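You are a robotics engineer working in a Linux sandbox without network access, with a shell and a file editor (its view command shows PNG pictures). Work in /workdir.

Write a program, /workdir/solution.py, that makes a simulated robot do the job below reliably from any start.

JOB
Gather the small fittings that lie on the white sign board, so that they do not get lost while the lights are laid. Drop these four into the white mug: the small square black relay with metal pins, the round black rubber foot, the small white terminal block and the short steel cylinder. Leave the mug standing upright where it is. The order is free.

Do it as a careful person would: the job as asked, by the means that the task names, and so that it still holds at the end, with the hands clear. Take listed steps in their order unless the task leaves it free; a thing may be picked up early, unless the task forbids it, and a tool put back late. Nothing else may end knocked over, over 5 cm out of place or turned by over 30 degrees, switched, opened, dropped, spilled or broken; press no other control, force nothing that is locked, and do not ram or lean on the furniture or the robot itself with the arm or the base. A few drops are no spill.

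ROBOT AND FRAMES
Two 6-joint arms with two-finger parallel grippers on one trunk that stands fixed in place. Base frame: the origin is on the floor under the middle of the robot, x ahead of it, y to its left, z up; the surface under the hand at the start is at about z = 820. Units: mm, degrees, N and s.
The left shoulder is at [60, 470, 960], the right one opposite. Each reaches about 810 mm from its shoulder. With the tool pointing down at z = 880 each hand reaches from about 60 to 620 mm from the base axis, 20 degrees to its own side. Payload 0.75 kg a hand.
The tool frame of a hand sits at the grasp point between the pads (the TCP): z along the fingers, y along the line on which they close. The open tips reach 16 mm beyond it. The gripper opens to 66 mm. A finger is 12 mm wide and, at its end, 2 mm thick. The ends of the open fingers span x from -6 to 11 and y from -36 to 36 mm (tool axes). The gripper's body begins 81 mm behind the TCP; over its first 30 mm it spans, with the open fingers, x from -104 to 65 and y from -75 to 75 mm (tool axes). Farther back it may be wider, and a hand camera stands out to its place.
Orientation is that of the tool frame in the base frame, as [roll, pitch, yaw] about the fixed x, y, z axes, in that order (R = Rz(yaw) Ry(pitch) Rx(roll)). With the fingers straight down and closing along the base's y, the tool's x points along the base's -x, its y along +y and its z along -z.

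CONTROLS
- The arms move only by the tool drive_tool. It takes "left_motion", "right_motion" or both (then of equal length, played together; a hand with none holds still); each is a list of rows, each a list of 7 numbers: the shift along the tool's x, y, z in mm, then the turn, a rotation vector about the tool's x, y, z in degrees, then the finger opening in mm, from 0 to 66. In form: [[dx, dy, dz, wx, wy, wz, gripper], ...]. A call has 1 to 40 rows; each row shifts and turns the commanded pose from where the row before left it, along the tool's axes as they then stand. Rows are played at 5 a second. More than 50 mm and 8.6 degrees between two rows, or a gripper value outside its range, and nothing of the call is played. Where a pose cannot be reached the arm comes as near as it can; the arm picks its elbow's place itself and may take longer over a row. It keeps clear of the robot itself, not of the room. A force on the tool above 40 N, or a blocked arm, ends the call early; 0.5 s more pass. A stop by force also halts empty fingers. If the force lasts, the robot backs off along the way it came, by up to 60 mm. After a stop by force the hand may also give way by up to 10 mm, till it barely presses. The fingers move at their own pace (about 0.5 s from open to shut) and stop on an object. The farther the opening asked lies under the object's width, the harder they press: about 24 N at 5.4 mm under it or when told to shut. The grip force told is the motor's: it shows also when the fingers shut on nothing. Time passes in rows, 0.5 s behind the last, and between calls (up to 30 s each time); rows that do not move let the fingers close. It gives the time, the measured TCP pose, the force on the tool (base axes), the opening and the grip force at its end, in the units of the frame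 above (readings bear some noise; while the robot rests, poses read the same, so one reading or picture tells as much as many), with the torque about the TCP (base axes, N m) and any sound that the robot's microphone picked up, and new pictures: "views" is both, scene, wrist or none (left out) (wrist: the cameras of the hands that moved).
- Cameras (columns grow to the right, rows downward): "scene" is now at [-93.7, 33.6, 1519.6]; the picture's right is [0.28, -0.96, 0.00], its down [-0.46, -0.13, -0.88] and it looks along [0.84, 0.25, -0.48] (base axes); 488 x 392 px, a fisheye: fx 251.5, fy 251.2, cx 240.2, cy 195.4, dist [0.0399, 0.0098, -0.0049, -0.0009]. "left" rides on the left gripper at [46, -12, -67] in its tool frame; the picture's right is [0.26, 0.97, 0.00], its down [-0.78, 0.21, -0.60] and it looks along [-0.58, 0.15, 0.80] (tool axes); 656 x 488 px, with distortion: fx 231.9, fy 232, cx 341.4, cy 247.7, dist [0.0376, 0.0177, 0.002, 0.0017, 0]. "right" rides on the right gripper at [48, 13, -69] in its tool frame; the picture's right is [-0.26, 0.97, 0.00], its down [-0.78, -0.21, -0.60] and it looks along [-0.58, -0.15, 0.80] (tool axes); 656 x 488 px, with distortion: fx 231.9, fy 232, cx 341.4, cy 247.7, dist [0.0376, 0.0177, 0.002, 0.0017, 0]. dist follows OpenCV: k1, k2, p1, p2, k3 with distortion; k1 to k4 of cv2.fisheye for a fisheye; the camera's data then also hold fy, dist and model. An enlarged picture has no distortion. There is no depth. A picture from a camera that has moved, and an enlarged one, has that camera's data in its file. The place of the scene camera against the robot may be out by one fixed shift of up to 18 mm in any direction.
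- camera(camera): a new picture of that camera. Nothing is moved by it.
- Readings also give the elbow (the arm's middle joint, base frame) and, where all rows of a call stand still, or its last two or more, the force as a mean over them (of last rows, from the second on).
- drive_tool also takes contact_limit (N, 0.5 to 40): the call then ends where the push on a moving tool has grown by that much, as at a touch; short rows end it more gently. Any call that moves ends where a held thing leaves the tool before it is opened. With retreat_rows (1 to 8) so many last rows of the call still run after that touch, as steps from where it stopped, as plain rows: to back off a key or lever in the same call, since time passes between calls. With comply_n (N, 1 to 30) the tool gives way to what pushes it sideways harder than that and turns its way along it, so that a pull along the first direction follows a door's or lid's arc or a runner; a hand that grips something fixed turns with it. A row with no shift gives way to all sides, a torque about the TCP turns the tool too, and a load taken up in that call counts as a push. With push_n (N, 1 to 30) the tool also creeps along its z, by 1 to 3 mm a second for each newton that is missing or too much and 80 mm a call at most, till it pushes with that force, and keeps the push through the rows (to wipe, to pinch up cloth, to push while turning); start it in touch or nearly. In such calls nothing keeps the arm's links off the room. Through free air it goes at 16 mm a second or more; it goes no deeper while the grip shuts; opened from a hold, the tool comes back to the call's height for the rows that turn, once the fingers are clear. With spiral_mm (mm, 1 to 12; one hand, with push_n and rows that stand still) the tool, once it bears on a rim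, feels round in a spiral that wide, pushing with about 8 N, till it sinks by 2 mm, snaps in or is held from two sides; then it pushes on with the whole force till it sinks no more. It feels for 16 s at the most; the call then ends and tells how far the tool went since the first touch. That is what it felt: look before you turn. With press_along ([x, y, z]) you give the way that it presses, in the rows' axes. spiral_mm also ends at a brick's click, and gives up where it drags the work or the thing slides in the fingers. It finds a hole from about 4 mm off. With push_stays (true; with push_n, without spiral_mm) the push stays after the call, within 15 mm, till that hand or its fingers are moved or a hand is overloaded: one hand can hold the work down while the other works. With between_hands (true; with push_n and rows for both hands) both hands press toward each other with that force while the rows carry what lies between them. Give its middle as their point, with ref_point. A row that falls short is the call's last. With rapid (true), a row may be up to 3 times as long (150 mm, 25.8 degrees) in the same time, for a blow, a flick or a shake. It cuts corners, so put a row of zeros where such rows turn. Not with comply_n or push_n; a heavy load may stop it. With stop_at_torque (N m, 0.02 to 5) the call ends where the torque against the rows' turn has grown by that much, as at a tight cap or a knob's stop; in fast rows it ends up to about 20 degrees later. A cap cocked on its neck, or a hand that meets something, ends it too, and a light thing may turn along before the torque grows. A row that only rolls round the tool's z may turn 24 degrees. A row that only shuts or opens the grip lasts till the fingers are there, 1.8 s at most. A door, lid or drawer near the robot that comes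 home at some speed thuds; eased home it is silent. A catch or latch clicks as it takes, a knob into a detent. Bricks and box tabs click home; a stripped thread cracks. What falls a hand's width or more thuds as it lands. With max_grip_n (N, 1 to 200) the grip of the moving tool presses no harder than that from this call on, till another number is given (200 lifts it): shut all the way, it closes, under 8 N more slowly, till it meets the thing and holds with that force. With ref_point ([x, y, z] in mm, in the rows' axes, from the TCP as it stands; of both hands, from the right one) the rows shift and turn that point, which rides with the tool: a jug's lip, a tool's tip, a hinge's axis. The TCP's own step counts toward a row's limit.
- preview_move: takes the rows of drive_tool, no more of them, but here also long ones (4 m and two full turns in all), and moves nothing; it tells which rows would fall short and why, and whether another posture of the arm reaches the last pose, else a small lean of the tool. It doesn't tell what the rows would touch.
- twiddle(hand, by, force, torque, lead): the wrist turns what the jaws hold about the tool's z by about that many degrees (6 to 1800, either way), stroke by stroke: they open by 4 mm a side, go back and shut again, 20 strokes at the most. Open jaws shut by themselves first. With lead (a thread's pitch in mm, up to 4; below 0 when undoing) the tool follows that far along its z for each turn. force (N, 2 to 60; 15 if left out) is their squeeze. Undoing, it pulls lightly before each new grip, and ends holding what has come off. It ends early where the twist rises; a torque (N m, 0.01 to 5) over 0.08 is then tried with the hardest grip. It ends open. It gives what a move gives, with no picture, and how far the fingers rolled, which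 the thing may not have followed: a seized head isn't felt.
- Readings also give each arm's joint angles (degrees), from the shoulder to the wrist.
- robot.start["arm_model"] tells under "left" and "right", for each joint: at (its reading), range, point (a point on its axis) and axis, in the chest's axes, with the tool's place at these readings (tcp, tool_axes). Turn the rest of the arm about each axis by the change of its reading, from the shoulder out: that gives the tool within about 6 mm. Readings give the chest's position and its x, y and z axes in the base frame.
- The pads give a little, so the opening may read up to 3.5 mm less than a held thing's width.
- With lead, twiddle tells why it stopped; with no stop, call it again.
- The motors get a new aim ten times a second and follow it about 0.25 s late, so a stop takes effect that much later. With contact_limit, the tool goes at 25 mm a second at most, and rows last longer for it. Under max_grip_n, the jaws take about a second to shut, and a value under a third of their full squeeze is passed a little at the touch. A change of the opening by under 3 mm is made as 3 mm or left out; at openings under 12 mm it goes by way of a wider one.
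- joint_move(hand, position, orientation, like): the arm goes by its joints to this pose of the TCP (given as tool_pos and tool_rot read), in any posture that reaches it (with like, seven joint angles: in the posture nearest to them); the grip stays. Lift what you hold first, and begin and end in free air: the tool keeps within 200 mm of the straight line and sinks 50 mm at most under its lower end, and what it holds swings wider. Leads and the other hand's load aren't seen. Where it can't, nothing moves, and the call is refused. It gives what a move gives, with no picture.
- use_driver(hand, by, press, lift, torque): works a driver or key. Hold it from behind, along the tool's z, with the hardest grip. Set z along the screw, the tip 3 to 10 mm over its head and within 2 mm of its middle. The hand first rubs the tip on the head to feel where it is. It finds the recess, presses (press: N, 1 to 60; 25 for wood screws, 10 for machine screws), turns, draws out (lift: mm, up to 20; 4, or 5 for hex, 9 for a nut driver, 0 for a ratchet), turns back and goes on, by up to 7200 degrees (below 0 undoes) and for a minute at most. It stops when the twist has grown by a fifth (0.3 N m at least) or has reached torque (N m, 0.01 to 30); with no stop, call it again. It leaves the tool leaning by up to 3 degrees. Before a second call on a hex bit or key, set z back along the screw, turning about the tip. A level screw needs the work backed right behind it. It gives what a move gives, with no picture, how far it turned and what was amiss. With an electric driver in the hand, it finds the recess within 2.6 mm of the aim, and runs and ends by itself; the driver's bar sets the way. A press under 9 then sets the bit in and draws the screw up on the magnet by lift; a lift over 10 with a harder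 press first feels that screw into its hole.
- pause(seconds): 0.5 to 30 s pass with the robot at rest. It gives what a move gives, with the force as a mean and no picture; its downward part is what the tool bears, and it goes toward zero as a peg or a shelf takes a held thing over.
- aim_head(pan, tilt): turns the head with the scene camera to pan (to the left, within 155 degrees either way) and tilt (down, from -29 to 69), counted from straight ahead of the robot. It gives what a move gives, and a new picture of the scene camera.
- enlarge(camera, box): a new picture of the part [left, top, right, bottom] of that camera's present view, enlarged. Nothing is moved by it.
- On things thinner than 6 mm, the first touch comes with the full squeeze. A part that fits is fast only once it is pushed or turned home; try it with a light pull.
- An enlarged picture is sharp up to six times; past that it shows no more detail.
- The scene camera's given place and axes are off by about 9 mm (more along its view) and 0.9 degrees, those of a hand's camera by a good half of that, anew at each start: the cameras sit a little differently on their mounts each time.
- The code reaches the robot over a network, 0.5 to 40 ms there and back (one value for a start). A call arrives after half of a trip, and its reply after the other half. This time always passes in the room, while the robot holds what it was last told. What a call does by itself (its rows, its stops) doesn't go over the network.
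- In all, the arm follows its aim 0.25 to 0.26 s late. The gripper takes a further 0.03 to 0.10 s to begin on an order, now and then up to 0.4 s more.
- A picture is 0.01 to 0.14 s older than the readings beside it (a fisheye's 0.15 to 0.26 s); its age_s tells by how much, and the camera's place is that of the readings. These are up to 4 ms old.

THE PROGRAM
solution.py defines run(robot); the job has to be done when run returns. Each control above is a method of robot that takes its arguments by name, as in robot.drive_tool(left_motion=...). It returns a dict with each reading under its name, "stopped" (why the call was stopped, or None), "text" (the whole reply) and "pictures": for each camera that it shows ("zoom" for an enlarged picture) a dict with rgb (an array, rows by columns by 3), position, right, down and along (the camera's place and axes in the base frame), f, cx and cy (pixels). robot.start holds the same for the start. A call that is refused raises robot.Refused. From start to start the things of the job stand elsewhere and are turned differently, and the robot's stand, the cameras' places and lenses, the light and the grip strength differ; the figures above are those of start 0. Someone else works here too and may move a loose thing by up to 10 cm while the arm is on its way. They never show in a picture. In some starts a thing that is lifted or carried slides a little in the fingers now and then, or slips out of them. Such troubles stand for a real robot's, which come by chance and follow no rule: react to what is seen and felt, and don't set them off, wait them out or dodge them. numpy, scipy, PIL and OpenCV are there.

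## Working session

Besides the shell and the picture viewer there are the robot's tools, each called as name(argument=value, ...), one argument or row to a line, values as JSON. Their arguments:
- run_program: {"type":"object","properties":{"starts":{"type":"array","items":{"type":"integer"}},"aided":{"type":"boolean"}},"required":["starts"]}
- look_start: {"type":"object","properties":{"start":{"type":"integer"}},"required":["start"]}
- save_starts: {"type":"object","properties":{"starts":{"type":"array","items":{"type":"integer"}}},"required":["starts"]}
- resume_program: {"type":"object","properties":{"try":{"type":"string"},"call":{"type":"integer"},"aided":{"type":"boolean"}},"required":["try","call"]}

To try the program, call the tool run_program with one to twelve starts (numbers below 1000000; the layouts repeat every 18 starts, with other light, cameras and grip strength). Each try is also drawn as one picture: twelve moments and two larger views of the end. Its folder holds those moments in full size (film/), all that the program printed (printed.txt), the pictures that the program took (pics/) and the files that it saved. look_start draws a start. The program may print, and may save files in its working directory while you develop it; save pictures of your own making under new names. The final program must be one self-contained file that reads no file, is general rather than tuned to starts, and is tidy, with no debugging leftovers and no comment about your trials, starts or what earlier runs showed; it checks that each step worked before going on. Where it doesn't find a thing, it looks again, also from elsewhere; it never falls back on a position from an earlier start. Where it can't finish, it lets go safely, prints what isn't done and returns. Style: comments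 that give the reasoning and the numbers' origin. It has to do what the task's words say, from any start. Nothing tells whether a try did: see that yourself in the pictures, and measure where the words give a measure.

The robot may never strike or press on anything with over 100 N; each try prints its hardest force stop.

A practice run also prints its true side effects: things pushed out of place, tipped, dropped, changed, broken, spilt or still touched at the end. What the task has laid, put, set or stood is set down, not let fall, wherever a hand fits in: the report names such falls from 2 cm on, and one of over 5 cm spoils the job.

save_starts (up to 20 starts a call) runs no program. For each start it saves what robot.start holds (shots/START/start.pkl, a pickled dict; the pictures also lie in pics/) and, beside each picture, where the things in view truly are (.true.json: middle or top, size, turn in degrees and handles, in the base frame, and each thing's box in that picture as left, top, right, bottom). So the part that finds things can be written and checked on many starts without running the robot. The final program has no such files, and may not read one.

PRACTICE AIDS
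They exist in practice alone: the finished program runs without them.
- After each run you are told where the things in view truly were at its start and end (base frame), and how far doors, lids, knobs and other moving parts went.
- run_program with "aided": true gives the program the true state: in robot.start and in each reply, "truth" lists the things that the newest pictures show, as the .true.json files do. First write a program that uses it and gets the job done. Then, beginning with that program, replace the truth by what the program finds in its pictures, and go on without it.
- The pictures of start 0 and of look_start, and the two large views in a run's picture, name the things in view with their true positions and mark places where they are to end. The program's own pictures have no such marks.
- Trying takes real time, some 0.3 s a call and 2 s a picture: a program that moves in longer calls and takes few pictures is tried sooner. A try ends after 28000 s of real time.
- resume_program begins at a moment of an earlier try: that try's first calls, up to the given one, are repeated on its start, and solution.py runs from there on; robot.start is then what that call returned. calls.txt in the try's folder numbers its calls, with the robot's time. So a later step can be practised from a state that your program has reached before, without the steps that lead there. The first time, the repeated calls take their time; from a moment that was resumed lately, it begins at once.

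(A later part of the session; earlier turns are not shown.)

View /tmp/m0.png

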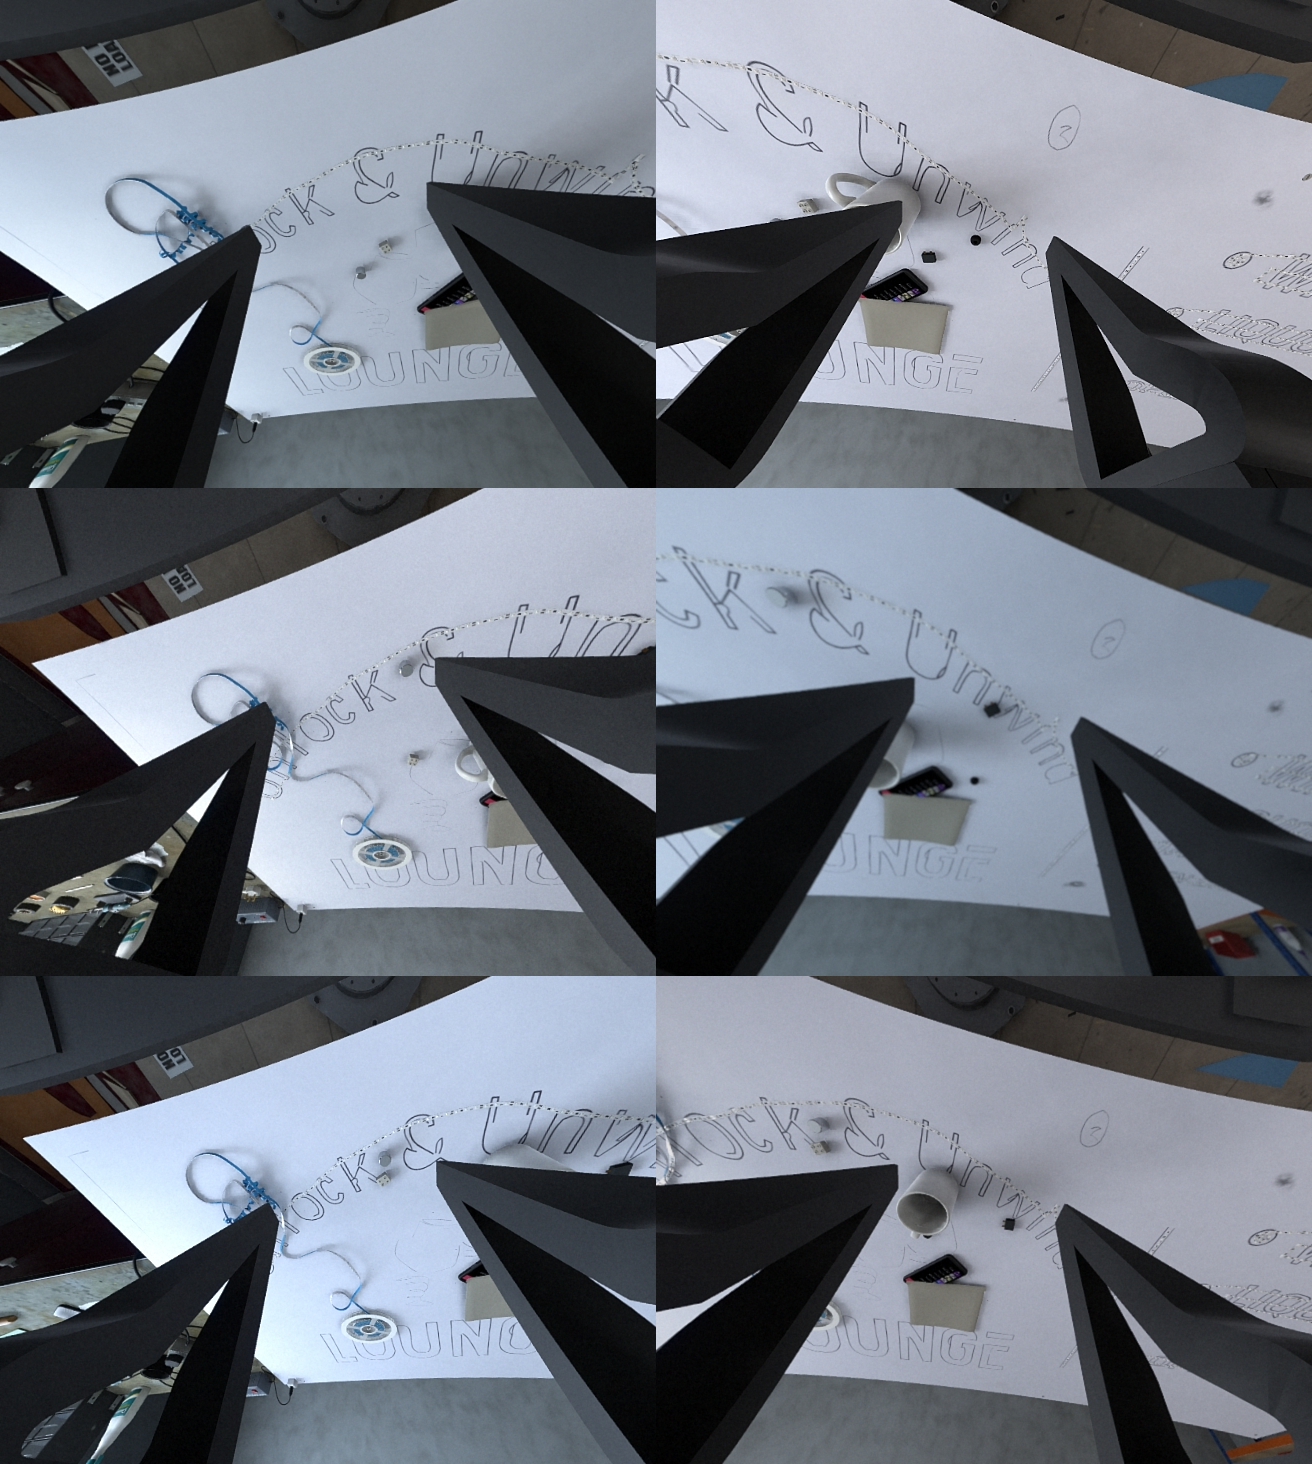

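```bash
cd /workdir; mkdir -p dev; cat > dev/layouts.py <<'E'
import json,pickle,numpy as np
def layout(s):
    T={}
    for c in ['scene','right','left']:
        for t in json.load(open(f'/workdir/shots/{s}/pics/000_{c}.true.json'))['things']:
            T.setdefault(t['name'],t)
    return T
if __name__=='__main__':
  for s in range(18):
    T=layout(s)
    out=f'{s:2d} '
    m=np.array(T['mug']['centre'][:2]); 
    for n in ['mug','small black relay','rubber bumper','terminal block','steel sign standoff']:
        if n in T:
            p=np.array(T[n]['centre'][:2])
            out+=f"| {n.split()[-1][:5]} L{np.hypot(*(p-[60,470])):.0f} R{np.hypot(*(p-[60,-470])):.0f} m{np.hypot(*(p-m)):3.0f} "
    print(out)
E
python3 dev/layouts.py
cat > solution.py <<'E'
import numpy as np, pickle, time
from scipy.spatial.transform import Rotation as Ro
LOG=[]
def call(robot,name,**k):
    t=time.time()
    try: r=getattr(robot,name)(**k)
    except robot.Refused as e:
        print('REFUSED',name,k,e); return None
    LOG.append((name,k,r))
    print('---',name,{a:(b if 'motion' not in a else (len(b),np.round(np.sum(b,0)[:6],1).tolist())) for a,b in k.items()},round(time.time()-t,2))
    return r
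def show(r,h):
    print('   ',r['clock'],r[h+'_tool_pos'],r[h+'_tool_rot'],r[h+'_contact_force'],r[h+'_width'],r[h+'_joint angles'],r['stopped'])
def run(robot):
    r=call(robot,'aim_head',pan=5,tilt=46); print(r['text']); print(r.keys())
    r=call(robot,'enlarge',camera='scene',box=[180,150,300,246]); print(r['text']); print({k:v for k,v in r['pictures']['zoom'].items() if k!='rgb'},r['pictures']['zoom']['rgb'].shape)
    r=call(robot,'enlarge',camera='right',box=[300,200,440,304]); print({k:v for k,v in r['pictures']['zoom'].items() if k!='rgb'},r['pictures']['zoom']['rgb'].shape)
    r=call(robot,'enlarge',camera='left',box=[200,170,360,290])
    r=call(robot,'drive_tool',right_motion=[[0,0,0,0,0,0,66]]*2); print(r['text']);show(r,'right')
    for i in range(3):
        r=call(robot,'drive_tool',right_motion=[[0,0,0,0,0,0,66]]*2); show(r,'right')
    for d in ([-20,0,0],[-20,0,0],[-20,0,0],[20,0,0],[2,0,0],[2,0,0],[2,0,0],[0,0,20],[0,0,2],[0,0,2],[0,0,-2],[0,0,-2],[0,0,-2],[0,0,-20],[0,2,0],[0,2,0],[0,2,0],[0,-2,0],[0,-2,0],[0,-2,0]):
        r=call(robot,'drive_tool',right_motion=[d+[0,0,0,66]]); show(r,'right')
    for w in (40,20,0):
        r=call(robot,'drive_tool',right_motion=[[0,0,0,0,0,0,w]],left_motion=[[0,0,0,0,0,0,w]],views='wrist'); show(r,'right')
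    r=call(robot,'preview_move',right_motion=[[-400,0,200,0,0,0,66]]); print(r['text']); print(r.keys())
    r=call(robot,'enlarge',camera='scene',box=[240,80,400,208])
    pickle.dump(LOG,open('log.pkl','wb'))
E
```

```text
 0 | mug L598 R709 m  0 | block L842 R703 m246 | stand L624 R641 m 72 
 1 | mug L647 R591 m  0 | relay L556 R645 m 99 | bumpe L681 R891 m300 | block L812 R592 m165 | stand L805 R468 m191 
 2 | mug L534 R712 m  0 | relay L583 R840 m137 | bumpe L492 R869 m163 | block L657 R656 m132 | stand L733 R657 m205 
 3 | mug L649 R721 m  0 | relay L466 R801 m201 | bumpe L621 R918 m207 | block L740 R648 m121 | stand L615 R525 m206 
 4 | mug L617 R831 m  0 | relay L504 R856 m120 | bumpe L629 R710 m123 | block L641 R667 m168 | stand L732 R710 m182 
 5 | mug L761 R586 m  0 | relay L600 R724 m212 | bumpe L577 R642 m188 | block L661 R551 m108 | stand L673 R491 m138 
 6 | mug L547 R713 m  0 | relay L490 R859 m157 | bumpe L628 R767 m 97 | block L656 R540 m191 | stand L629 R521 m196 
 7 | mug L565 R731 m  0 | relay L393 R765 m171 | bumpe L480 R857 m153 | block L704 R529 m235 | stand L612 R541 m191 
 8 | mug L622 R745 m  0 | relay L584 R652 m102 | bumpe L630 R885 m141 | block L863 R704 m254 | stand L729 R554 m218 
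 9 | mug L542 R838 m  0 | relay L528 R698 m140 | bumpe L583 R976 m139 | block L585 R616 m223 | stand L502 R644 m202 
10 | mug L580 R622 m  0 | relay L585 R826 m205 | bumpe L611 R902 m281 | block L855 R673 m279 | stand L686 R449 m182 
11 | mug L625 R703 m  0 | relay L450 R821 m210 | bumpe L452 R750 m177 | block L827 R672 m208 | stand L547 R577 m164 
12 | mug L626 R638 m  0 | relay L536 R713 m112 | bumpe L585 R912 m280 | block L700 R597 m 82 | stand L512 R664 m114 
13 | mug L672 R605 m  0 | block L862 R654 m193 | stand L776 R641 m110 
14 | mug L591 R688 m  0 | relay L414 R778 m190 | bumpe L567 R860 m175 | block L646 R590 m108 | stand L683 R550 m157 
15 | mug L675 R741 m  0 | relay L406 R731 m271 | bumpe L580 R754 m 97 | block L640 R631 m115 
16 | mug L629 R773 m  0 | relay L547 R688 m119 | bumpe L515 R908 m193 | block L687 R653 m136 | stand L563 R553 m241 
17 | mug L537 R703 m  0 | relay L390 R874 m219 | bumpe L553 R954 m250 | block L726 R635 m199 | stand L657 R692 m120 
```

run_program(
  starts=[2],
  aided=true,
)

```text
start 2: the program ran to its end; ended at 23 s after 33 calls; force stops 0; side effects: none; picture: runs/002_start2/film.png
truly, at the start (base frame, mm): small black relay middle [574.0, 195.0, 824.0], turned 17.0 degrees; mug middle [461.0, 118.0, 867.0], turned -126.0 degrees; terminal block middle [518.0, -1.0, 826.0], turned -157.0 degrees; rubber bumper middle [511.0, 273.0, 824.0], turned 28.0 degrees; steel sign standoff middle [570.0, -56.0, 829.0], turned -133.0 degrees; curled blue liner scrap middle [405.0, -319.0, 834.0], its own corners [[438.0, -392.0, 837.0], [435.0, -289.0, 829.0], [439.0, -287.0, 827.0], [438.0, -387.0, 837.0]], 66% lying open; self-adhesive light strip middle [534.0, -290.0, 829.0], its own corners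 [[502.0, -295.0, 821.0], [881.0, -155.0, 823.0], [881.0, -155.0, 829.0], [501.0, -299.0, 821.0]], 98% lying open; blue backing liner middle [535.0, -290.0, 829.0], its own corners [[462.0, -279.0, 826.0], [880.0, -154.0, 823.0], [880.0, -154.0, 829.0], [461.0, -283.0, 822.0]], 99% lying open
truly, at the end (base frame, mm): mug middle [461.0, 118.0, 867.0], turned -126.0 degrees; terminal block middle [518.0, -1.0, 826.0], turned -157.0 degrees; rubber bumper middle [511.0, 273.0, 824.0], turned 28.0 degrees; steel sign standoff middle [570.0, -56.0, 829.0], turned -133.0 degrees; curled blue liner scrap middle [405.0, -319.0, 834.0], its own corners [[438.0, -392.0, 837.0], [435.0, -289.0, 829.0], [439.0, -287.0, 827.0], [438.0, -387.0, 837.0]], 66% lying open; self-adhesive light strip middle [534.0, -290.0, 829.0], its own corners [[502.0, -295.0, 821.0], [881.0, -155.0, 823.0], [881.0, -155.0, 829.0], [501.0, -299.0, 821.0]], 98% lying open; blue backing liner middle [535.0, -290.0, 829.0], its own corners [[462.0, -279.0, 826.0], [880.0, -154.0, 823.0], [880.0, -154.0, 829.0], [461.0, -283.0, 822.0]], 99% lying open
 -8.7, -11.1] 65.9 [61.1, 30.8, 0.0, 43.1, 0.0, 108.1, 61.0] None
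--- drive_tool {'right_motion': (1, [0, 0, -20, 0, 0, 0])} 1.01
    15.5 [293.2, -46.3, 1104.2] [-179.8, -0.1, -179.8] [-13.9, -24.9, -17.2] 65.9 [61.2, 32.3, 0.0, 33.6, 0.0, 114.3, 60.9] None
--- drive_tool {'right_motion': (1, [0, 2, 0, 0, 0, 0])} 0.94
    16.2 [294.4, -45.1, 1105.8] [-179.7, -0.1, -179.8] [-13.0, -25.8, -18.1] 65.9 [61.2, 33.4, 0.0, 31.3, 0.0, 115.6, 61.0] None
--- drive_tool {'right_motion': (1, [0, 2, 0, 0, 0, 0])} 0.93
    16.9 [294.2, -42.3, 1105.6] [-179.7, -0.1, -179.9] [-14.3, -27.0, -17.6] 65.9 [61.3, 34.5, 0.0, 29.5, 0.0, 116.3, 61.1] None
--- drive_tool {'right_motion': (1, [0, 2, 0, 0, 0, 0])} 1.29
    17.6 [294.2, -41.0, 1106.5] [-179.7, -0.1, -179.9] [-12.8, -26.1, -16.8] 65.9 [61.4, 35.6, 0.0, 27.2, 0.0, 117.5, 61.2] None
--- drive_tool {'right_motion': (1, [0, -2, 0, 0, 0, 0])} 0.91
    18.4 [294.8, -40.1, 1099.7] [-179.1, -0.4, -179.9] [1.9, 3.3, 3.1] 65.9 [61.4, 35.6, 0.0, 28.7, 0.0, 116.7, 61.2] None
--- drive_tool {'right_motion': (1, [0, -2, 0, 0, 0, 0])} 0.88
    19.2 [294.9, -39.7, 1095.7] [-178.7, -0.6, -179.9] [12.0, 23.0, 13.8] 65.9 [61.4, 35.6, 0.0, 29.5, 0.0, 116.3, 61.2] None
--- drive_tool {'right_motion': (1, [0, -2, 0, 0, 0, 0])} 0.95
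    20.0 [294.7, -40.3, 1089.4] [-178.0, -1.0, -179.9] [15.4, 28.4, 14.2] 65.9 [61.4, 35.3, 0.0, 31.4, 0.0, 115.5, 61.2] None
--- drive_tool {'right_motion': (1, [0, 0, 0, 0, 0, 0]), 'left_motion': (1, [0, 0, 0, 0, 0, 0]), 'views': 'wrist'} 2.31
    20.9 [295.3, -40.5, 1090.2] [-178.1, -1.0, -180.0] [15.2, 29.6, 14.7] 40.1 [61.3, 35.2, 0.0, 31.4, 0.0, 115.5, 61.2] None
--- drive_tool {'right_motion': (1, [0, 0, 0, 0, 0, 0]), 'left_motion': (1, [0, 0, 0, 0, 0, 0]), 'views': 'wrist'} 2.7
    21.9 [295.3, -40.4, 1090.0] [-178.2, -1.0, -180.0] [16.1, 30.6, 15.9] 19.9 [61.3, 35.0, 0.0, 31.8, 0.1, 115.2, 61.2] None
--- drive_tool {'right_motion': (1, [0, 0, 0, 0, 0, 0]), 'left_motion': (1, [0, 0, 0, 0, 0, 0]), 'views': 'wrist'} 3.51
    22.8 [294.7, -41.4, 1090.9] [-178.0, -1.0, -180.0] [-5.6, -9.1, -10.9] 0.0 [61.3, 35.0, 0.0, 31.7, 0.0, 115.6, 61.2] None
--- preview_move {'right_motion': (1, [-400, 0, 200, 0, 0, 0])} 0.64
right hand would fall short: row 1 (row 1: the arm is stretched; short by 373.0 mm and 0.0 degrees; no clear posture reaches the last pose from here)
dict_keys(['stopped', 'text', 'right hand would fall short', 'truth', 'pictures'])
--- enlarge {'camera': 'scene', 'box': [240, 80, 400, 208]} 0.91
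```

```bash
cd /workdir; ls runs/002_start2 runs/002_start2/pics; cat runs/002_start2/printed.txt | cut -c1-420 | head -120
```

```text
runs/002_start2:
calls.txt
film
film.png
log.pkl
pics
printed.txt
solution.py

runs/002_start2/pics:
000_left.json
000_left.png
000_right.json
000_right.png
000_scene.json
000_scene.png
001_scene.json
001_scene.png
002_zoom.json
002_zoom.png
003_zoom.json
003_zoom.png
004_zoom.json
004_zoom.png
032_left.json
032_left.png
032_right.json
032_right.png
033_left.json
033_left.png
033_right.json
033_right.png
034_left.json
034_left.png
034_right.json
034_right.png
037_zoom.json
037_zoom.png
--- aim_head {'pan': 5, 'tilt': 46} 2.79
clock: 1.3
left_tool_pos: [327.4, 260.2, 1101.9]
left_tool_rot: [179.7, -0.5, 179.9]
left_contact_force: [1.2, -1.7, 3.2]
left_moment: [0.31, 0.19, 0.05]
left_width: 65.9
left_grip_force: 0.1
left_joint angles: [38.1, -2.9, 0.0, 85.4, 0.1, 98.1, 37.9]
left_elbow: [95.1, 443.1, 1263.0]
right_tool_pos: [287.1, -42.8, 1099.8]
right_tool_rot: [-179.3, -0.4, -179.9]
right_contact_force: [8.1, 15.3, 12.1]
right_moment: [-0.29, 0.17, 0.02]
right_width: 65.9
right_grip_force: 0.2
right_joint angles: [62.0, 32.3, 0.0, 34.5, 0.0, 114.0, 61.9]
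right_elbow: [158.9, -284.1, 1182.0]
chest position: [-0.0, -0.1, 960.0]
chest axes: [[1.0, 0.0, 0.0], [0.0, 1.0, 0.0], [0.0, 0.0, 1.0]]
head pan, tilt: [5.0, 46.1]
dict_keys(['stopped', 'text', 'clock', 'left_tool_pos', 'left_tool_rot', 'left_contact_force', 'left_moment', 'left_width', 'left_grip_force', 'left_joint angles', 'left_elbow', 'right_tool_pos', 'right_tool_rot', 'right_contact_force', 'right_moment', 'right_width', 'right_grip_force', 'right_joint angles', 'right_elbow', 'chest position', 'chest axes', 'head pan, tilt', 'truth', 'pictures'])
--- enlarge {'camera': 'scene', 'box': [180, 150, 300, 246]} 0.82
3.95 times; it has an f, cx and cy of its own
{'position': array([-105.6,    8.9, 1485.3]), 'right': array([ 0.0875, -0.9962,  0.    ]), 'down': array([-0.7178, -0.063 , -0.6934]), 'along': array([ 0.6907,  0.0607, -0.7206]), 'f': 994.0, 'cx': 244.5, 'cy': 232.9, 'age_s': 0.198} (488, 488, 3)
--- enlarge {'camera': 'right', 'box': [300, 200, 440, 304]} 0.87
{'position': array([ 237.8,  -30.7, 1169.8]), 'right': array([ 0.2535,  0.9672, -0.0147]), 'down': array([ 0.7803, -0.1955,  0.594 ]), 'along': array([ 0.5717, -0.162 , -0.8043]), 'f': 1092.9, 'cx': 195.1, 'cy': 224.6, 'age_s': 0.032} (489, 656, 3)
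--- enlarge {'camera': 'left', 'box': [200, 170, 360, 290]} 0.7
--- drive_tool {'right_motion': (2, [0, 0, 0, 0, 0, 0])} 1.12
clock: 2.3
left_tool_pos: [327.4, 260.2, 1101.9]
left_tool_rot: [179.7, -0.5, 179.9]
left_contact_force: [0.8, -1.3, 3.2]
left_mean force: [1.07, -1.68, 3.0]
left_moment: [0.31, 0.21, 0.0]
left_width: 65.9
left_grip_force: 0.1
left_joint angles: [38.1, -2.9, 0.0, 85.4, 0.1, 98.1, 37.9]
left_elbow: [95.1, 443.1, 1263.0]
right_tool_pos: [287.1, -42.9, 1099.5]
right_tool_rot: [-179.2, -0.4, -179.9]
right_contact_force: [8.8, 14.9, 12.3]
right_mean force: [8.08, 16.13, 12.26]
right_moment: [-0.31, 0.18, 0.01]
right_width: 65.9
right_grip_force: 0.0
right_joint angles: [62.0, 32.3, 0.0, 34.6, 0.0, 114.0, 61.9]
right_elbow: [158.9, -284.1, 1182.0]
right joints allow a turn about the tool's z of: [110.0, -230.0]
chest position: [-0.0, -0.1, 960.0]
chest axes: [[1.0, 0.0, 0.0], [0.0, 1.0, 0.0], [0.0, 0.0, 1.0]]
head pan, tilt: [5.0, 46.1]
    2.3 [287.1, -42.9, 1099.5] [-179.2, -0.4, -179.9] [8.8, 14.9, 12.3] 65.9 [62.0, 32.3, 0.0, 34.6, 0.0, 114.0, 61.9] None
--- drive_tool {'right_motion': (2, [0, 0, 0, 0, 0, 0])} 1.1
    3.2 [286.9, -42.8, 1099.5] [-179.2, -0.4, -179.9] [7.1, 13.7, 10.3] 65.9 [62.0, 32.3, 0.0, 34.6, 0.0, 114.0, 61.9] None
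--- drive_tool {'right_motion': (2, [0, 0, 0, 0, 0, 0])} 0.93
    4.2 [286.9, -42.8, 1099.4] [-179.2, -0.4, -179.9] [6.1, 13.4, 9.0] 65.9 [62.0, 32.3, 0.0, 34.7, 0.0, 113.9, 61.9] None
--- drive_tool {'right_motion': (2, [0, 0, 0, 0, 0, 0])} 1.2
    5.1 [286.9, -42.8, 1099.3] [-179.2, -0.4, -179.9] [6.3, 11.8, 9.4] 65.9 [62.0, 32.3, 0.0, 34.7, 0.0, 113.9, 61.9] None
--- drive_tool {'right_motion': (1, [-20, 0, 0, 0, 0, 0])} 0.95
    5.8 [304.7, -43.8, 1104.2] [-179.7, -0.1, -179.9] [-13.6, -23.9, -16.6] 65.9 [60.1, 36.4, 0.0, 26.3, 0.0, 117.7, 60.0] None
--- drive_tool {'right_motion': (1, [-20, 0, 0, 0, 0, 0])} 0.81
    6.5 [316.6, -44.3, 1104.5] [-179.7, -0.1, 180.0] [-7.2, -11.9, -5.9] 65.9 [58.9, 42.0, 0.0, 15.6, 0.0, 122.8, 58.8] None
--- drive_tool {'right_motion': (1, [-20, 0, 0, 0, 0, 0])} 1.54
    7.2 [318.5, -45.0, 1104.7] [-179.8, -0.1, -179.9] [-6.0, -9.4, -3.6] 65.9 [58.7, 42.5, 0.0, 14.4, 0.0, 123.3, 58.5] None
--- drive_tool {'right_motion': (1, [20, 0, 0, 0, 0, 0])} 1.03
    8.0 [303.9, -42.0, 1088.8] [-178.2, -1.0, -179.8] [15.7, 28.6, 14.9] 65.9 [60.3, 36.4, 0.0, 29.6, 0.0, 116.2, 60.1] None
--- drive_tool {'right_motion': (1, [2, 0, 0, 0, 0, 0])} 0.97
    8.7 [301.0, -42.0, 1087.5] [-178.1, -1.1, -179.8] [17.9, 30.0, 15.4] 65.9 [60.6, 35.7, 0.0, 31.0, 0.0, 115.5, 60.4] None
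--- drive_tool {'right_motion': (1, [2, 0, 0, 0, 0, 0])} 1.09
    9.5 [299.0, -42.4, 1088.3] [-178.1, -1.0, -179.8] [16.8, 29.0, 14.6] 65.9 [60.8, 35.0, 0.0, 32.1, 0.0, 115.0, 60.6] None
--- drive_tool {'right_motion': (1, [2, 0, 0, 0, 0, 0])} 0.84
    10.2 [297.0, -42.4, 1088.1] [-178.1, -1.0, -179.9] [17.9, 30.7, 15.2] 65.9 [61.0, 34.5, 0.0, 33.1, 0.0, 114.6, 60.8] None
--- drive_tool {'right_motion': (1, [0, 0, 20, 0, 0, 0])} 1.02
    10.9 [296.2, -43.3, 1068.6] [-178.1, -1.1, -179.9] [16.3, 27.5, 12.6] 65.9 [61.0, 31.4, 0.0, 42.5, 0.0, 108.3, 60.9] None
--- drive_tool {'right_motion': (1, [0, 0, 2, 0, 0, 0])} 0.89
    11.7 [296.5, -42.9, 1066.9] [-178.2, -1.0, -179.9] [16.0, 28.0, 13.2] 65.9 [61.0, 31.2, 0.0, 43.1, 0.0, 107.7, 60.9] None
--- drive_tool {'right_motion': (1, [0, 0, 2, 0, 0, 0])} 1.39
    12.4 [295.6, -43.1, 1063.8] [-178.1, -1.1, -179.9] [16.0, 28.2, 13.6] 65.9 [61.1, 30.9, 0.0, 44.3, 0.0, 107.0, 60.9] None
--- drive_tool {'right_motion': (1, [0, 0, -2, 0, 0, 0])} 1.08
    13.1 [295.4, -43.1, 1064.0] [-178.1, -1.0, -179.9] [2.2, 3.3, -5.2] 65.9 [61.1, 30.9, 0.0, 44.4, 0.0, 107.0, 60.9] None
--- drive_tool {'right_motion': (1, [0, 0, -2, 0, 0, 0])} 1.05
    13.8 [294.9, -43.7, 1066.7] [-178.1, -1.0, -179.9] [-2.9, -7.2, -10.9] 65.9 [61.1, 30.8, 0.0, 43.8, 0.0, 107.5, 60.9] None
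--- drive_tool {'right_motion': (1, [0, 0, -2, 0, 0, 0])} 1.2
    14.7 [294.7, -43.9, 1070.6] [-178.3, -0.9, -179.9] [-4.7, -8.7, -11.1] 65.9 [61.1, 30.8, 0.0, 43.1, 0.0, 108.1, 61.0] None
--- drive_tool {'right_motion': (1, [0, 0, -20, 0, 0, 0])} 1.01
    15.5 [293.2, -46.3, 1104.2] [-179.8, -0.1, -179.8] [-13.9, -24.9, -17.2] 65.9 [61.2, 32.3, 0.0, 33.6, 0.0, 114.3, 60.9] None
--- drive_tool {'right_motion': (1, [0, 2, 0, 0, 0, 0])} 0.94
    16.2 [294.4, -45.1, 1105.8] [-179.7, -0.1, -179.8] [-13.0, -25.8, -18.1] 65.9 [61.2, 33.4, 0.0, 31.3, 0.0, 115.6, 61.0] None
--- drive_tool {'right_motion': (1, [0, 2, 0, 0, 0, 0])} 0.93
    16.9 [294.2, -42.3, 1105.6] [-179.7, -0.1, -179.9] [-14.3, -27.0, -17.6] 65.9 [61.3, 34.5, 0.0, 29.5, 0.0, 116.3, 61.1] None
--- drive_tool {'right_motion': (1, [0, 2, 0, 0, 0, 0])} 1.29
    17.6 [294.2, -41.0, 1106.5] [-179.7, -0.1, -179.9] [-12.8, -26.1, -16.8] 65.9 [61.4, 35.6, 0.0, 27.2, 0.0, 117.5, 61.2] None
--- drive_tool {'right_motion': (1, [0, -2, 0, 0, 0, 0])} 0.91
    18.4 [294.8, -40.1, 1099.7] [-179.1, -0.4, -179.9] [1.9, 3.3, 3.1] 65.9 [61.4, 35.6, 0.0, 28.7, 0.0, 116.7, 61.2] None
--- drive_tool {'right_motion': (1, [0, -2, 0, 0, 0, 0])} 0.88
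    19.2 [294.9, -39.7, 1095.7] [-178.7, -0.6, -179.9] [12.0, 23.0, 13.8] 65.9 [61.4, 35.6, 0.0, 29.5, 0.0, 116.3, 61.2] None
--- drive_tool {'right_motion': (1, [0, -2, 0, 0, 0, 0])} 0.95
    20.0 [294.7, -40.3, 1089.4] [-178.0, -1.0, -179.9] [15.4, 28.4, 14.2] 65.9 [61.4, 35.3, 0.0, 31.4, 0.0, 115.5, 61.2] None
--- drive_tool {'right_motion': (1, [0, 0, 0, 0, 0, 0]), 'left_motion': (1, [0, 0, 0, 0, 0, 0]), 'views': 'wrist'} 2.31
    20.9 [295.3, -40.5, 1090.2] [-178.1, -1.0, -180.0] [15.2, 29.6, 14.7] 40.1 [61.3, 35.2, 0.0, 31.4, 0.0, 115.5, 61.2] None
--- drive_tool {'right_motion': (1, [0, 0, 0, 0, 0, 0]), 'left_motion': (1, [0, 0, 0, 0, 0, 0]), 'views': 'wrist'} 2.7
    21.9 [295.3, -40.4, 1090.0] [-178.2, -1.0, -180.0] [16.1, 30.6, 15.9] 19.9 [61.3, 35.0, 0.0, 31.8, 0.1, 115.2, 61.2] None
--- drive_tool {'right_motion': (1, [0, 0, 0, 0, 0, 0]), 'left_motion': (1, [0, 0, 0, 0, 0, 0]), 'views': 'wrist'} 3.51
    22.8 [294.7, -41.4, 1090.9] [-178.0, -1.0, -180.0] [-5.6, -9.1, -10.9] 0.0 [61.3, 35.0, 0.0, 31.7, 0.0, 115.6, 61.2] None
--- preview_move {'right_motion': (1, [-400, 0, 200, 0, 0, 0])} 0.64
right hand would fall short: row 1 (row 1: the arm is stretched; short by 373.0 mm and 0.0 degrees; no clear posture reaches the last pose from here)
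dict_keys(['stopped', 'text', 'right hand would fall short', 'truth', 'pictures'])
--- enlarge {'camera': 'scene', 'box': [240, 80, 400, 208]} 0.91
```

```bash
cd /workdir; cat > dev/mont.py <<'E'
import cv2,numpy as np,sys
def mont(ims,cols,out,size=None,labels=None):
    ims=[cv2.imread(i) if isinstance(i,str) else i for i in ims]
    ims=[cv2.cvtColor(i,cv2.COLOR_GRAY2BGR) if i.ndim==2 else i for i in ims]
    if size: ims=[cv2.resize(i,None,fx=size/i.shape[1],fy=size/i.shape[1],interpolation=cv2.INTER_AREA) for i in ims]
    H=max(i.shape[0] for i in ims);W=max(i.shape[1] for i in ims)
    rows=-(-len(ims)//cols)
    M=np.zeros((rows*H,cols*W,3),np.uint8)
    for k,i in enumerate(ims):
        i=np.ascontiguousarray(i).copy()
        if labels: cv2.putText(i,str(labels[k]),(3,14),0,0.45,(0,0,255),1,cv2.LINE_AA)
        M[k//cols*H:k//cols*H+i.shape[0],k%cols*W:k%cols*W+i.shape[1]]=i
    cv2.imwrite(out,M)
if __name__=='__main__':
    mont(sys.argv[3:],int(sys.argv[1]),'/tmp/m.png',int(sys.argv[2]) or None,[s.split('/')[-1][:-4] for s in sys.argv[3:]])
E
cd runs/002_start2/pics; python3 /workdir/dev/mont.py 3 0 002_zoom.png 003_zoom.png 004_zoom.png 032_right.png 033_right.png 034_right.png
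```

```text
(no output)
```

View /tmp/m.png

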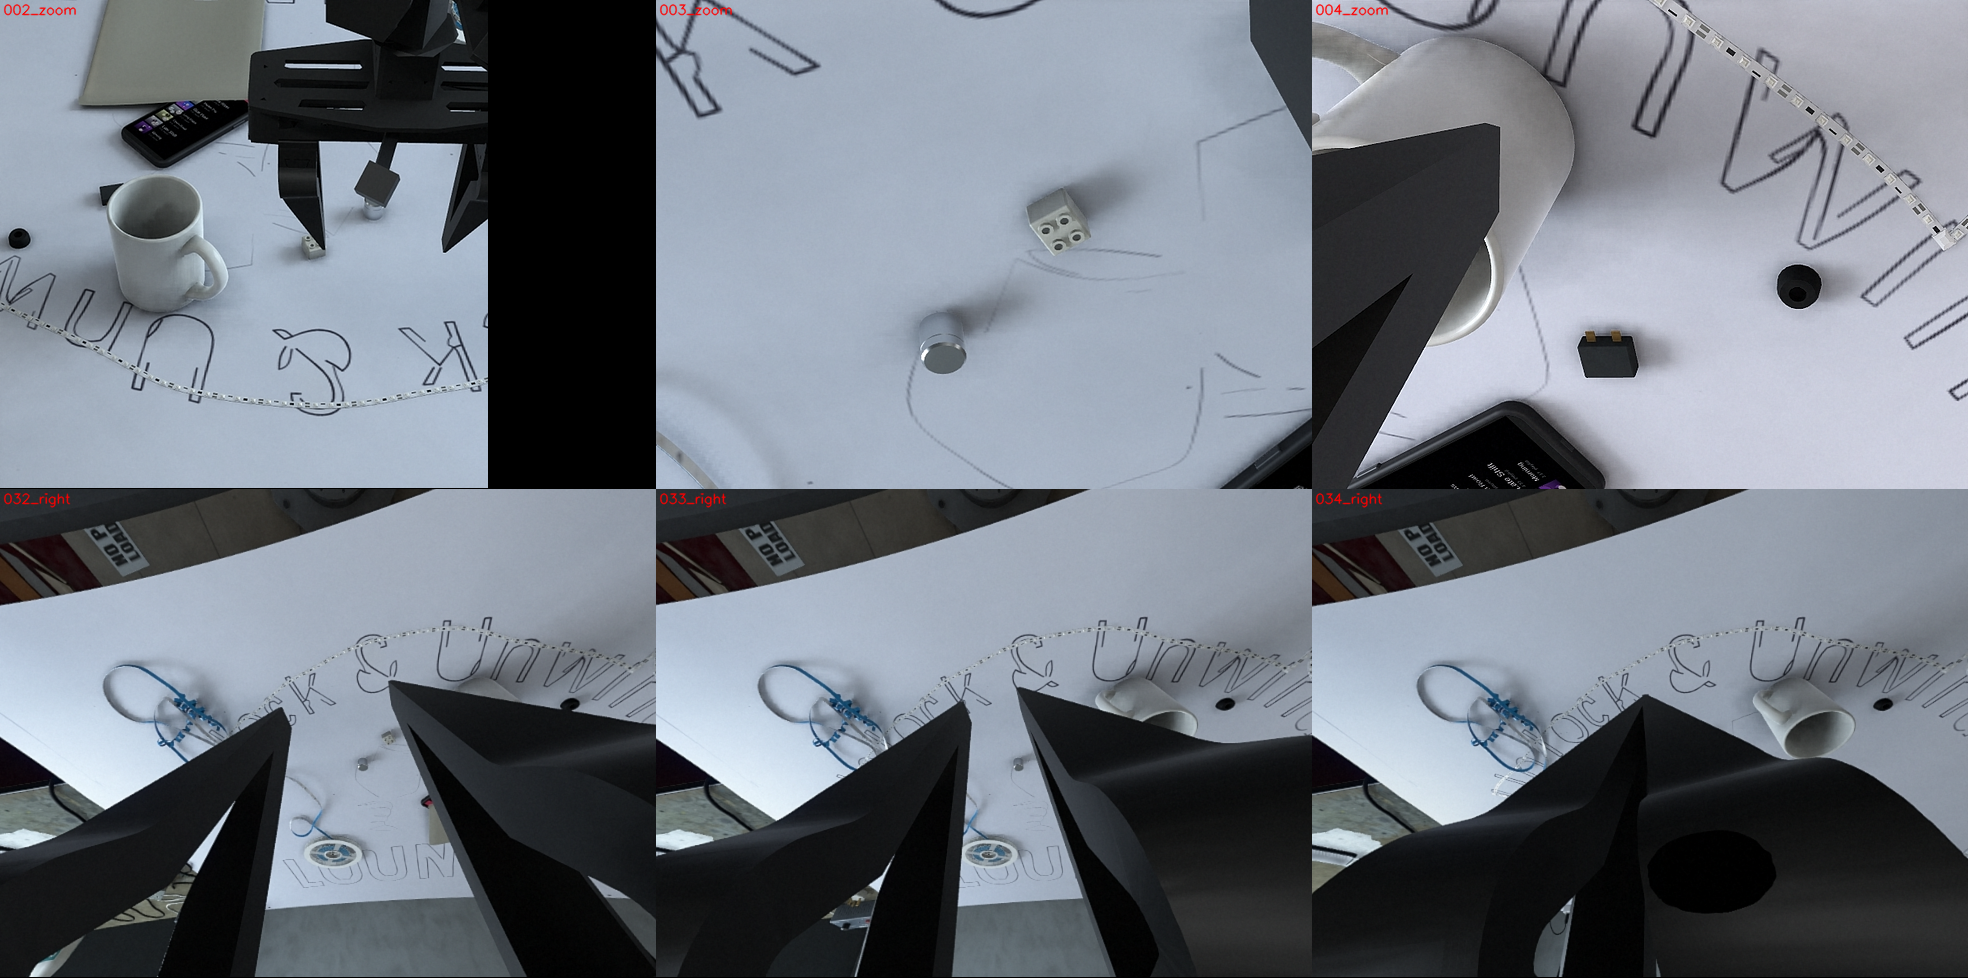

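```bash
cd /workdir; cat > dev/explib.py <<'E'
import numpy as np, pickle, time, cv2
from scipy.spatial.transform import Rotation as Ro
LOG=[]
SH={'left':np.array([60,470,960.]),'right':np.array([60,-470,960.])}
def call(robot,name,tag=None,**k):
    try: r=getattr(robot,name)(**k)
    except robot.Refused as e:
        print('REFUSED',name,tag,e); return None
    s=dict(r); s['pictures']={c:dict(p,rgb=cv2.imencode('.jpg',p['rgb'][...,::-1],[1,97])[1]) for c,p in r.get('pictures',{}).items()}
    LOG.append((name,tag,k,s,{h:(v[0].copy(),v[1].copy()) for h,v in CMD.items()}))
    return r
def pose(r,h): return np.array(r[h+'_tool_pos']),Ro.from_euler('xyz',r[h+'_tool_rot'],degrees=True).as_matrix()
def rot(az,tilt):
    return Ro.from_euler('z',az,degrees=True).as_matrix()@Ro.from_euler('y',-tilt,degrees=True).as_matrix()@np.diag([-1.,1,-1])
CMD={}
def jm(robot,h,p,R,tag=None):
    CMD[h]=(np.array(p,float),R)
    return call(robot,'joint_move',tag,hand=h,position=list(map(float,p)),orientation=Ro.from_matrix(R).as_euler('xyz',degrees=True).tolist())
def go(robot,h,p,R,w=66,tag=None,step=35,**k):
    p0,R0=CMD[h]; p=np.array(p,float)
    rv=Ro.from_matrix(R0.T@R).as_rotvec()
    n=int(max(1,np.ceil(np.linalg.norm(p-p0)/step),np.ceil(np.degrees(np.linalg.norm(rv))/7)))
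    rows=[]
    for i in range(n):
        Ri=R0@Ro.from_rotvec(rv*i/n).as_matrix()
        rows.append((Ri.T@(p-p0)/n).tolist()+np.degrees(rv/n).tolist()+[w])
    CMD[h]=(p,R)
    r=call(robot,'drive_tool',tag,**{h+'_motion':rows},**k)
    pm,Rm=pose(r,h)
    print(tag,h,np.round(p),'err',np.round(pm-p,1),np.round(Ro.from_matrix(Rm@R.T).as_rotvec(degrees=True),1),r[h+'_contact_force'],r[h+'_joint angles'],r['stopped'])
    return r
def proj(c,P):
    d=np.atleast_2d(P)-c['position']; x=d@c['right'];y=d@c['down'];z=d@c['along']
    u=x/z;v=y/z
    if c.get('model')=='fisheye':
        r=np.hypot(u,v)+1e-9;t=np.arctan(r);k=c['dist']
        s=t*(1+k[0]*t**2+k[1]*t**4+k[2]*t**6+k[3]*t**8)/r;u=u*s;v=v*s
    elif 'dist' in c:
        k=c['dist'];r2=u*u+v*v;s=1+k[0]*r2+k[1]*r2**2+k[4]*r2**3
        u,v=u*s+2*k[2]*u*v+k[3]*(r2+2*u*u),v*s+k[2]*(r2+2*v*v)+2*k[3]*u*v
    return np.stack([c['f']*u+c['cx'],c.get('fy',c['f'])*v+c['cy']],-1)
def tiles(robot):
    r=call(robot,'aim_head','head',pan=4,tilt=46); c=r['pictures']['scene']
    for x in (380,640):
        for y in (-220,-40,140,320):
            u,v=proj(c,[x,y,820])[0]; s=42
            call(robot,'enlarge','tile',camera='scene',box=[int(u-s),int(v-s),int(u+s),int(v+s)])
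    return c
E
cat dev/explib.py > solution.py; cat >> solution.py <<'E'
def run(robot):
    jm(robot,'left',[330,500,1060],rot(0,0)); jm(robot,'right',[330,-500,1060],rot(0,0))
    c=tiles(robot)
    for h,s in (('left',1),('right',-1)):
        for (x,y,z,daz,t) in [(330,250,1020,0,0),(330,250,960,0,0),(330,250,1020,0,0),(330,250,1020,30,0),(330,250,1020,-30,0),(330,250,1020,0,-15),(330,250,1020,0,15),
                              (330,100,1020,0,0),(330,100,960,0,0),(330,0,1000,0,10),(400,0,1000,0,20),(400,0,980,0,30),(400,150,1000,0,10),(400,150,1000,45,0),(400,150,1000,-45,0),(400,150,1000,-80,0),(450,300,1000,0,0),(450,300,900,0,0),(450,300,1000,0,0)]:
            p=np.array([x,s*y,z]); d=p-SH[h]; az=np.degrees(np.arctan2(d[1],d[0]))
            go(robot,h,p,rot(az+daz,t),tag='cal',views='wrist')
        go(robot,h,[330,s*500,1060],rot(0,0))
    # hand's shape, seen by the head
    for az,t,w in ((0,0,66),(90,0,66),(0,-42,66),(0,-42,20),(90,0,20),(0,42,20)):
        r=go(robot,'right',[250,-120,1060],rot(az,t),w,tag='shape')
        p,R=pose(r,'right'); u,v=proj(c,p-R[:,2]*80)[0]; s=70
        call(robot,'enlarge','shape',camera='scene',box=[int(u-s),int(v-s),int(u+s),int(v+s)])
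    pickle.dump((robot.start['arm_model'],LOG),open('log.pkl','wb'))
E
```

```text
(no output)
```

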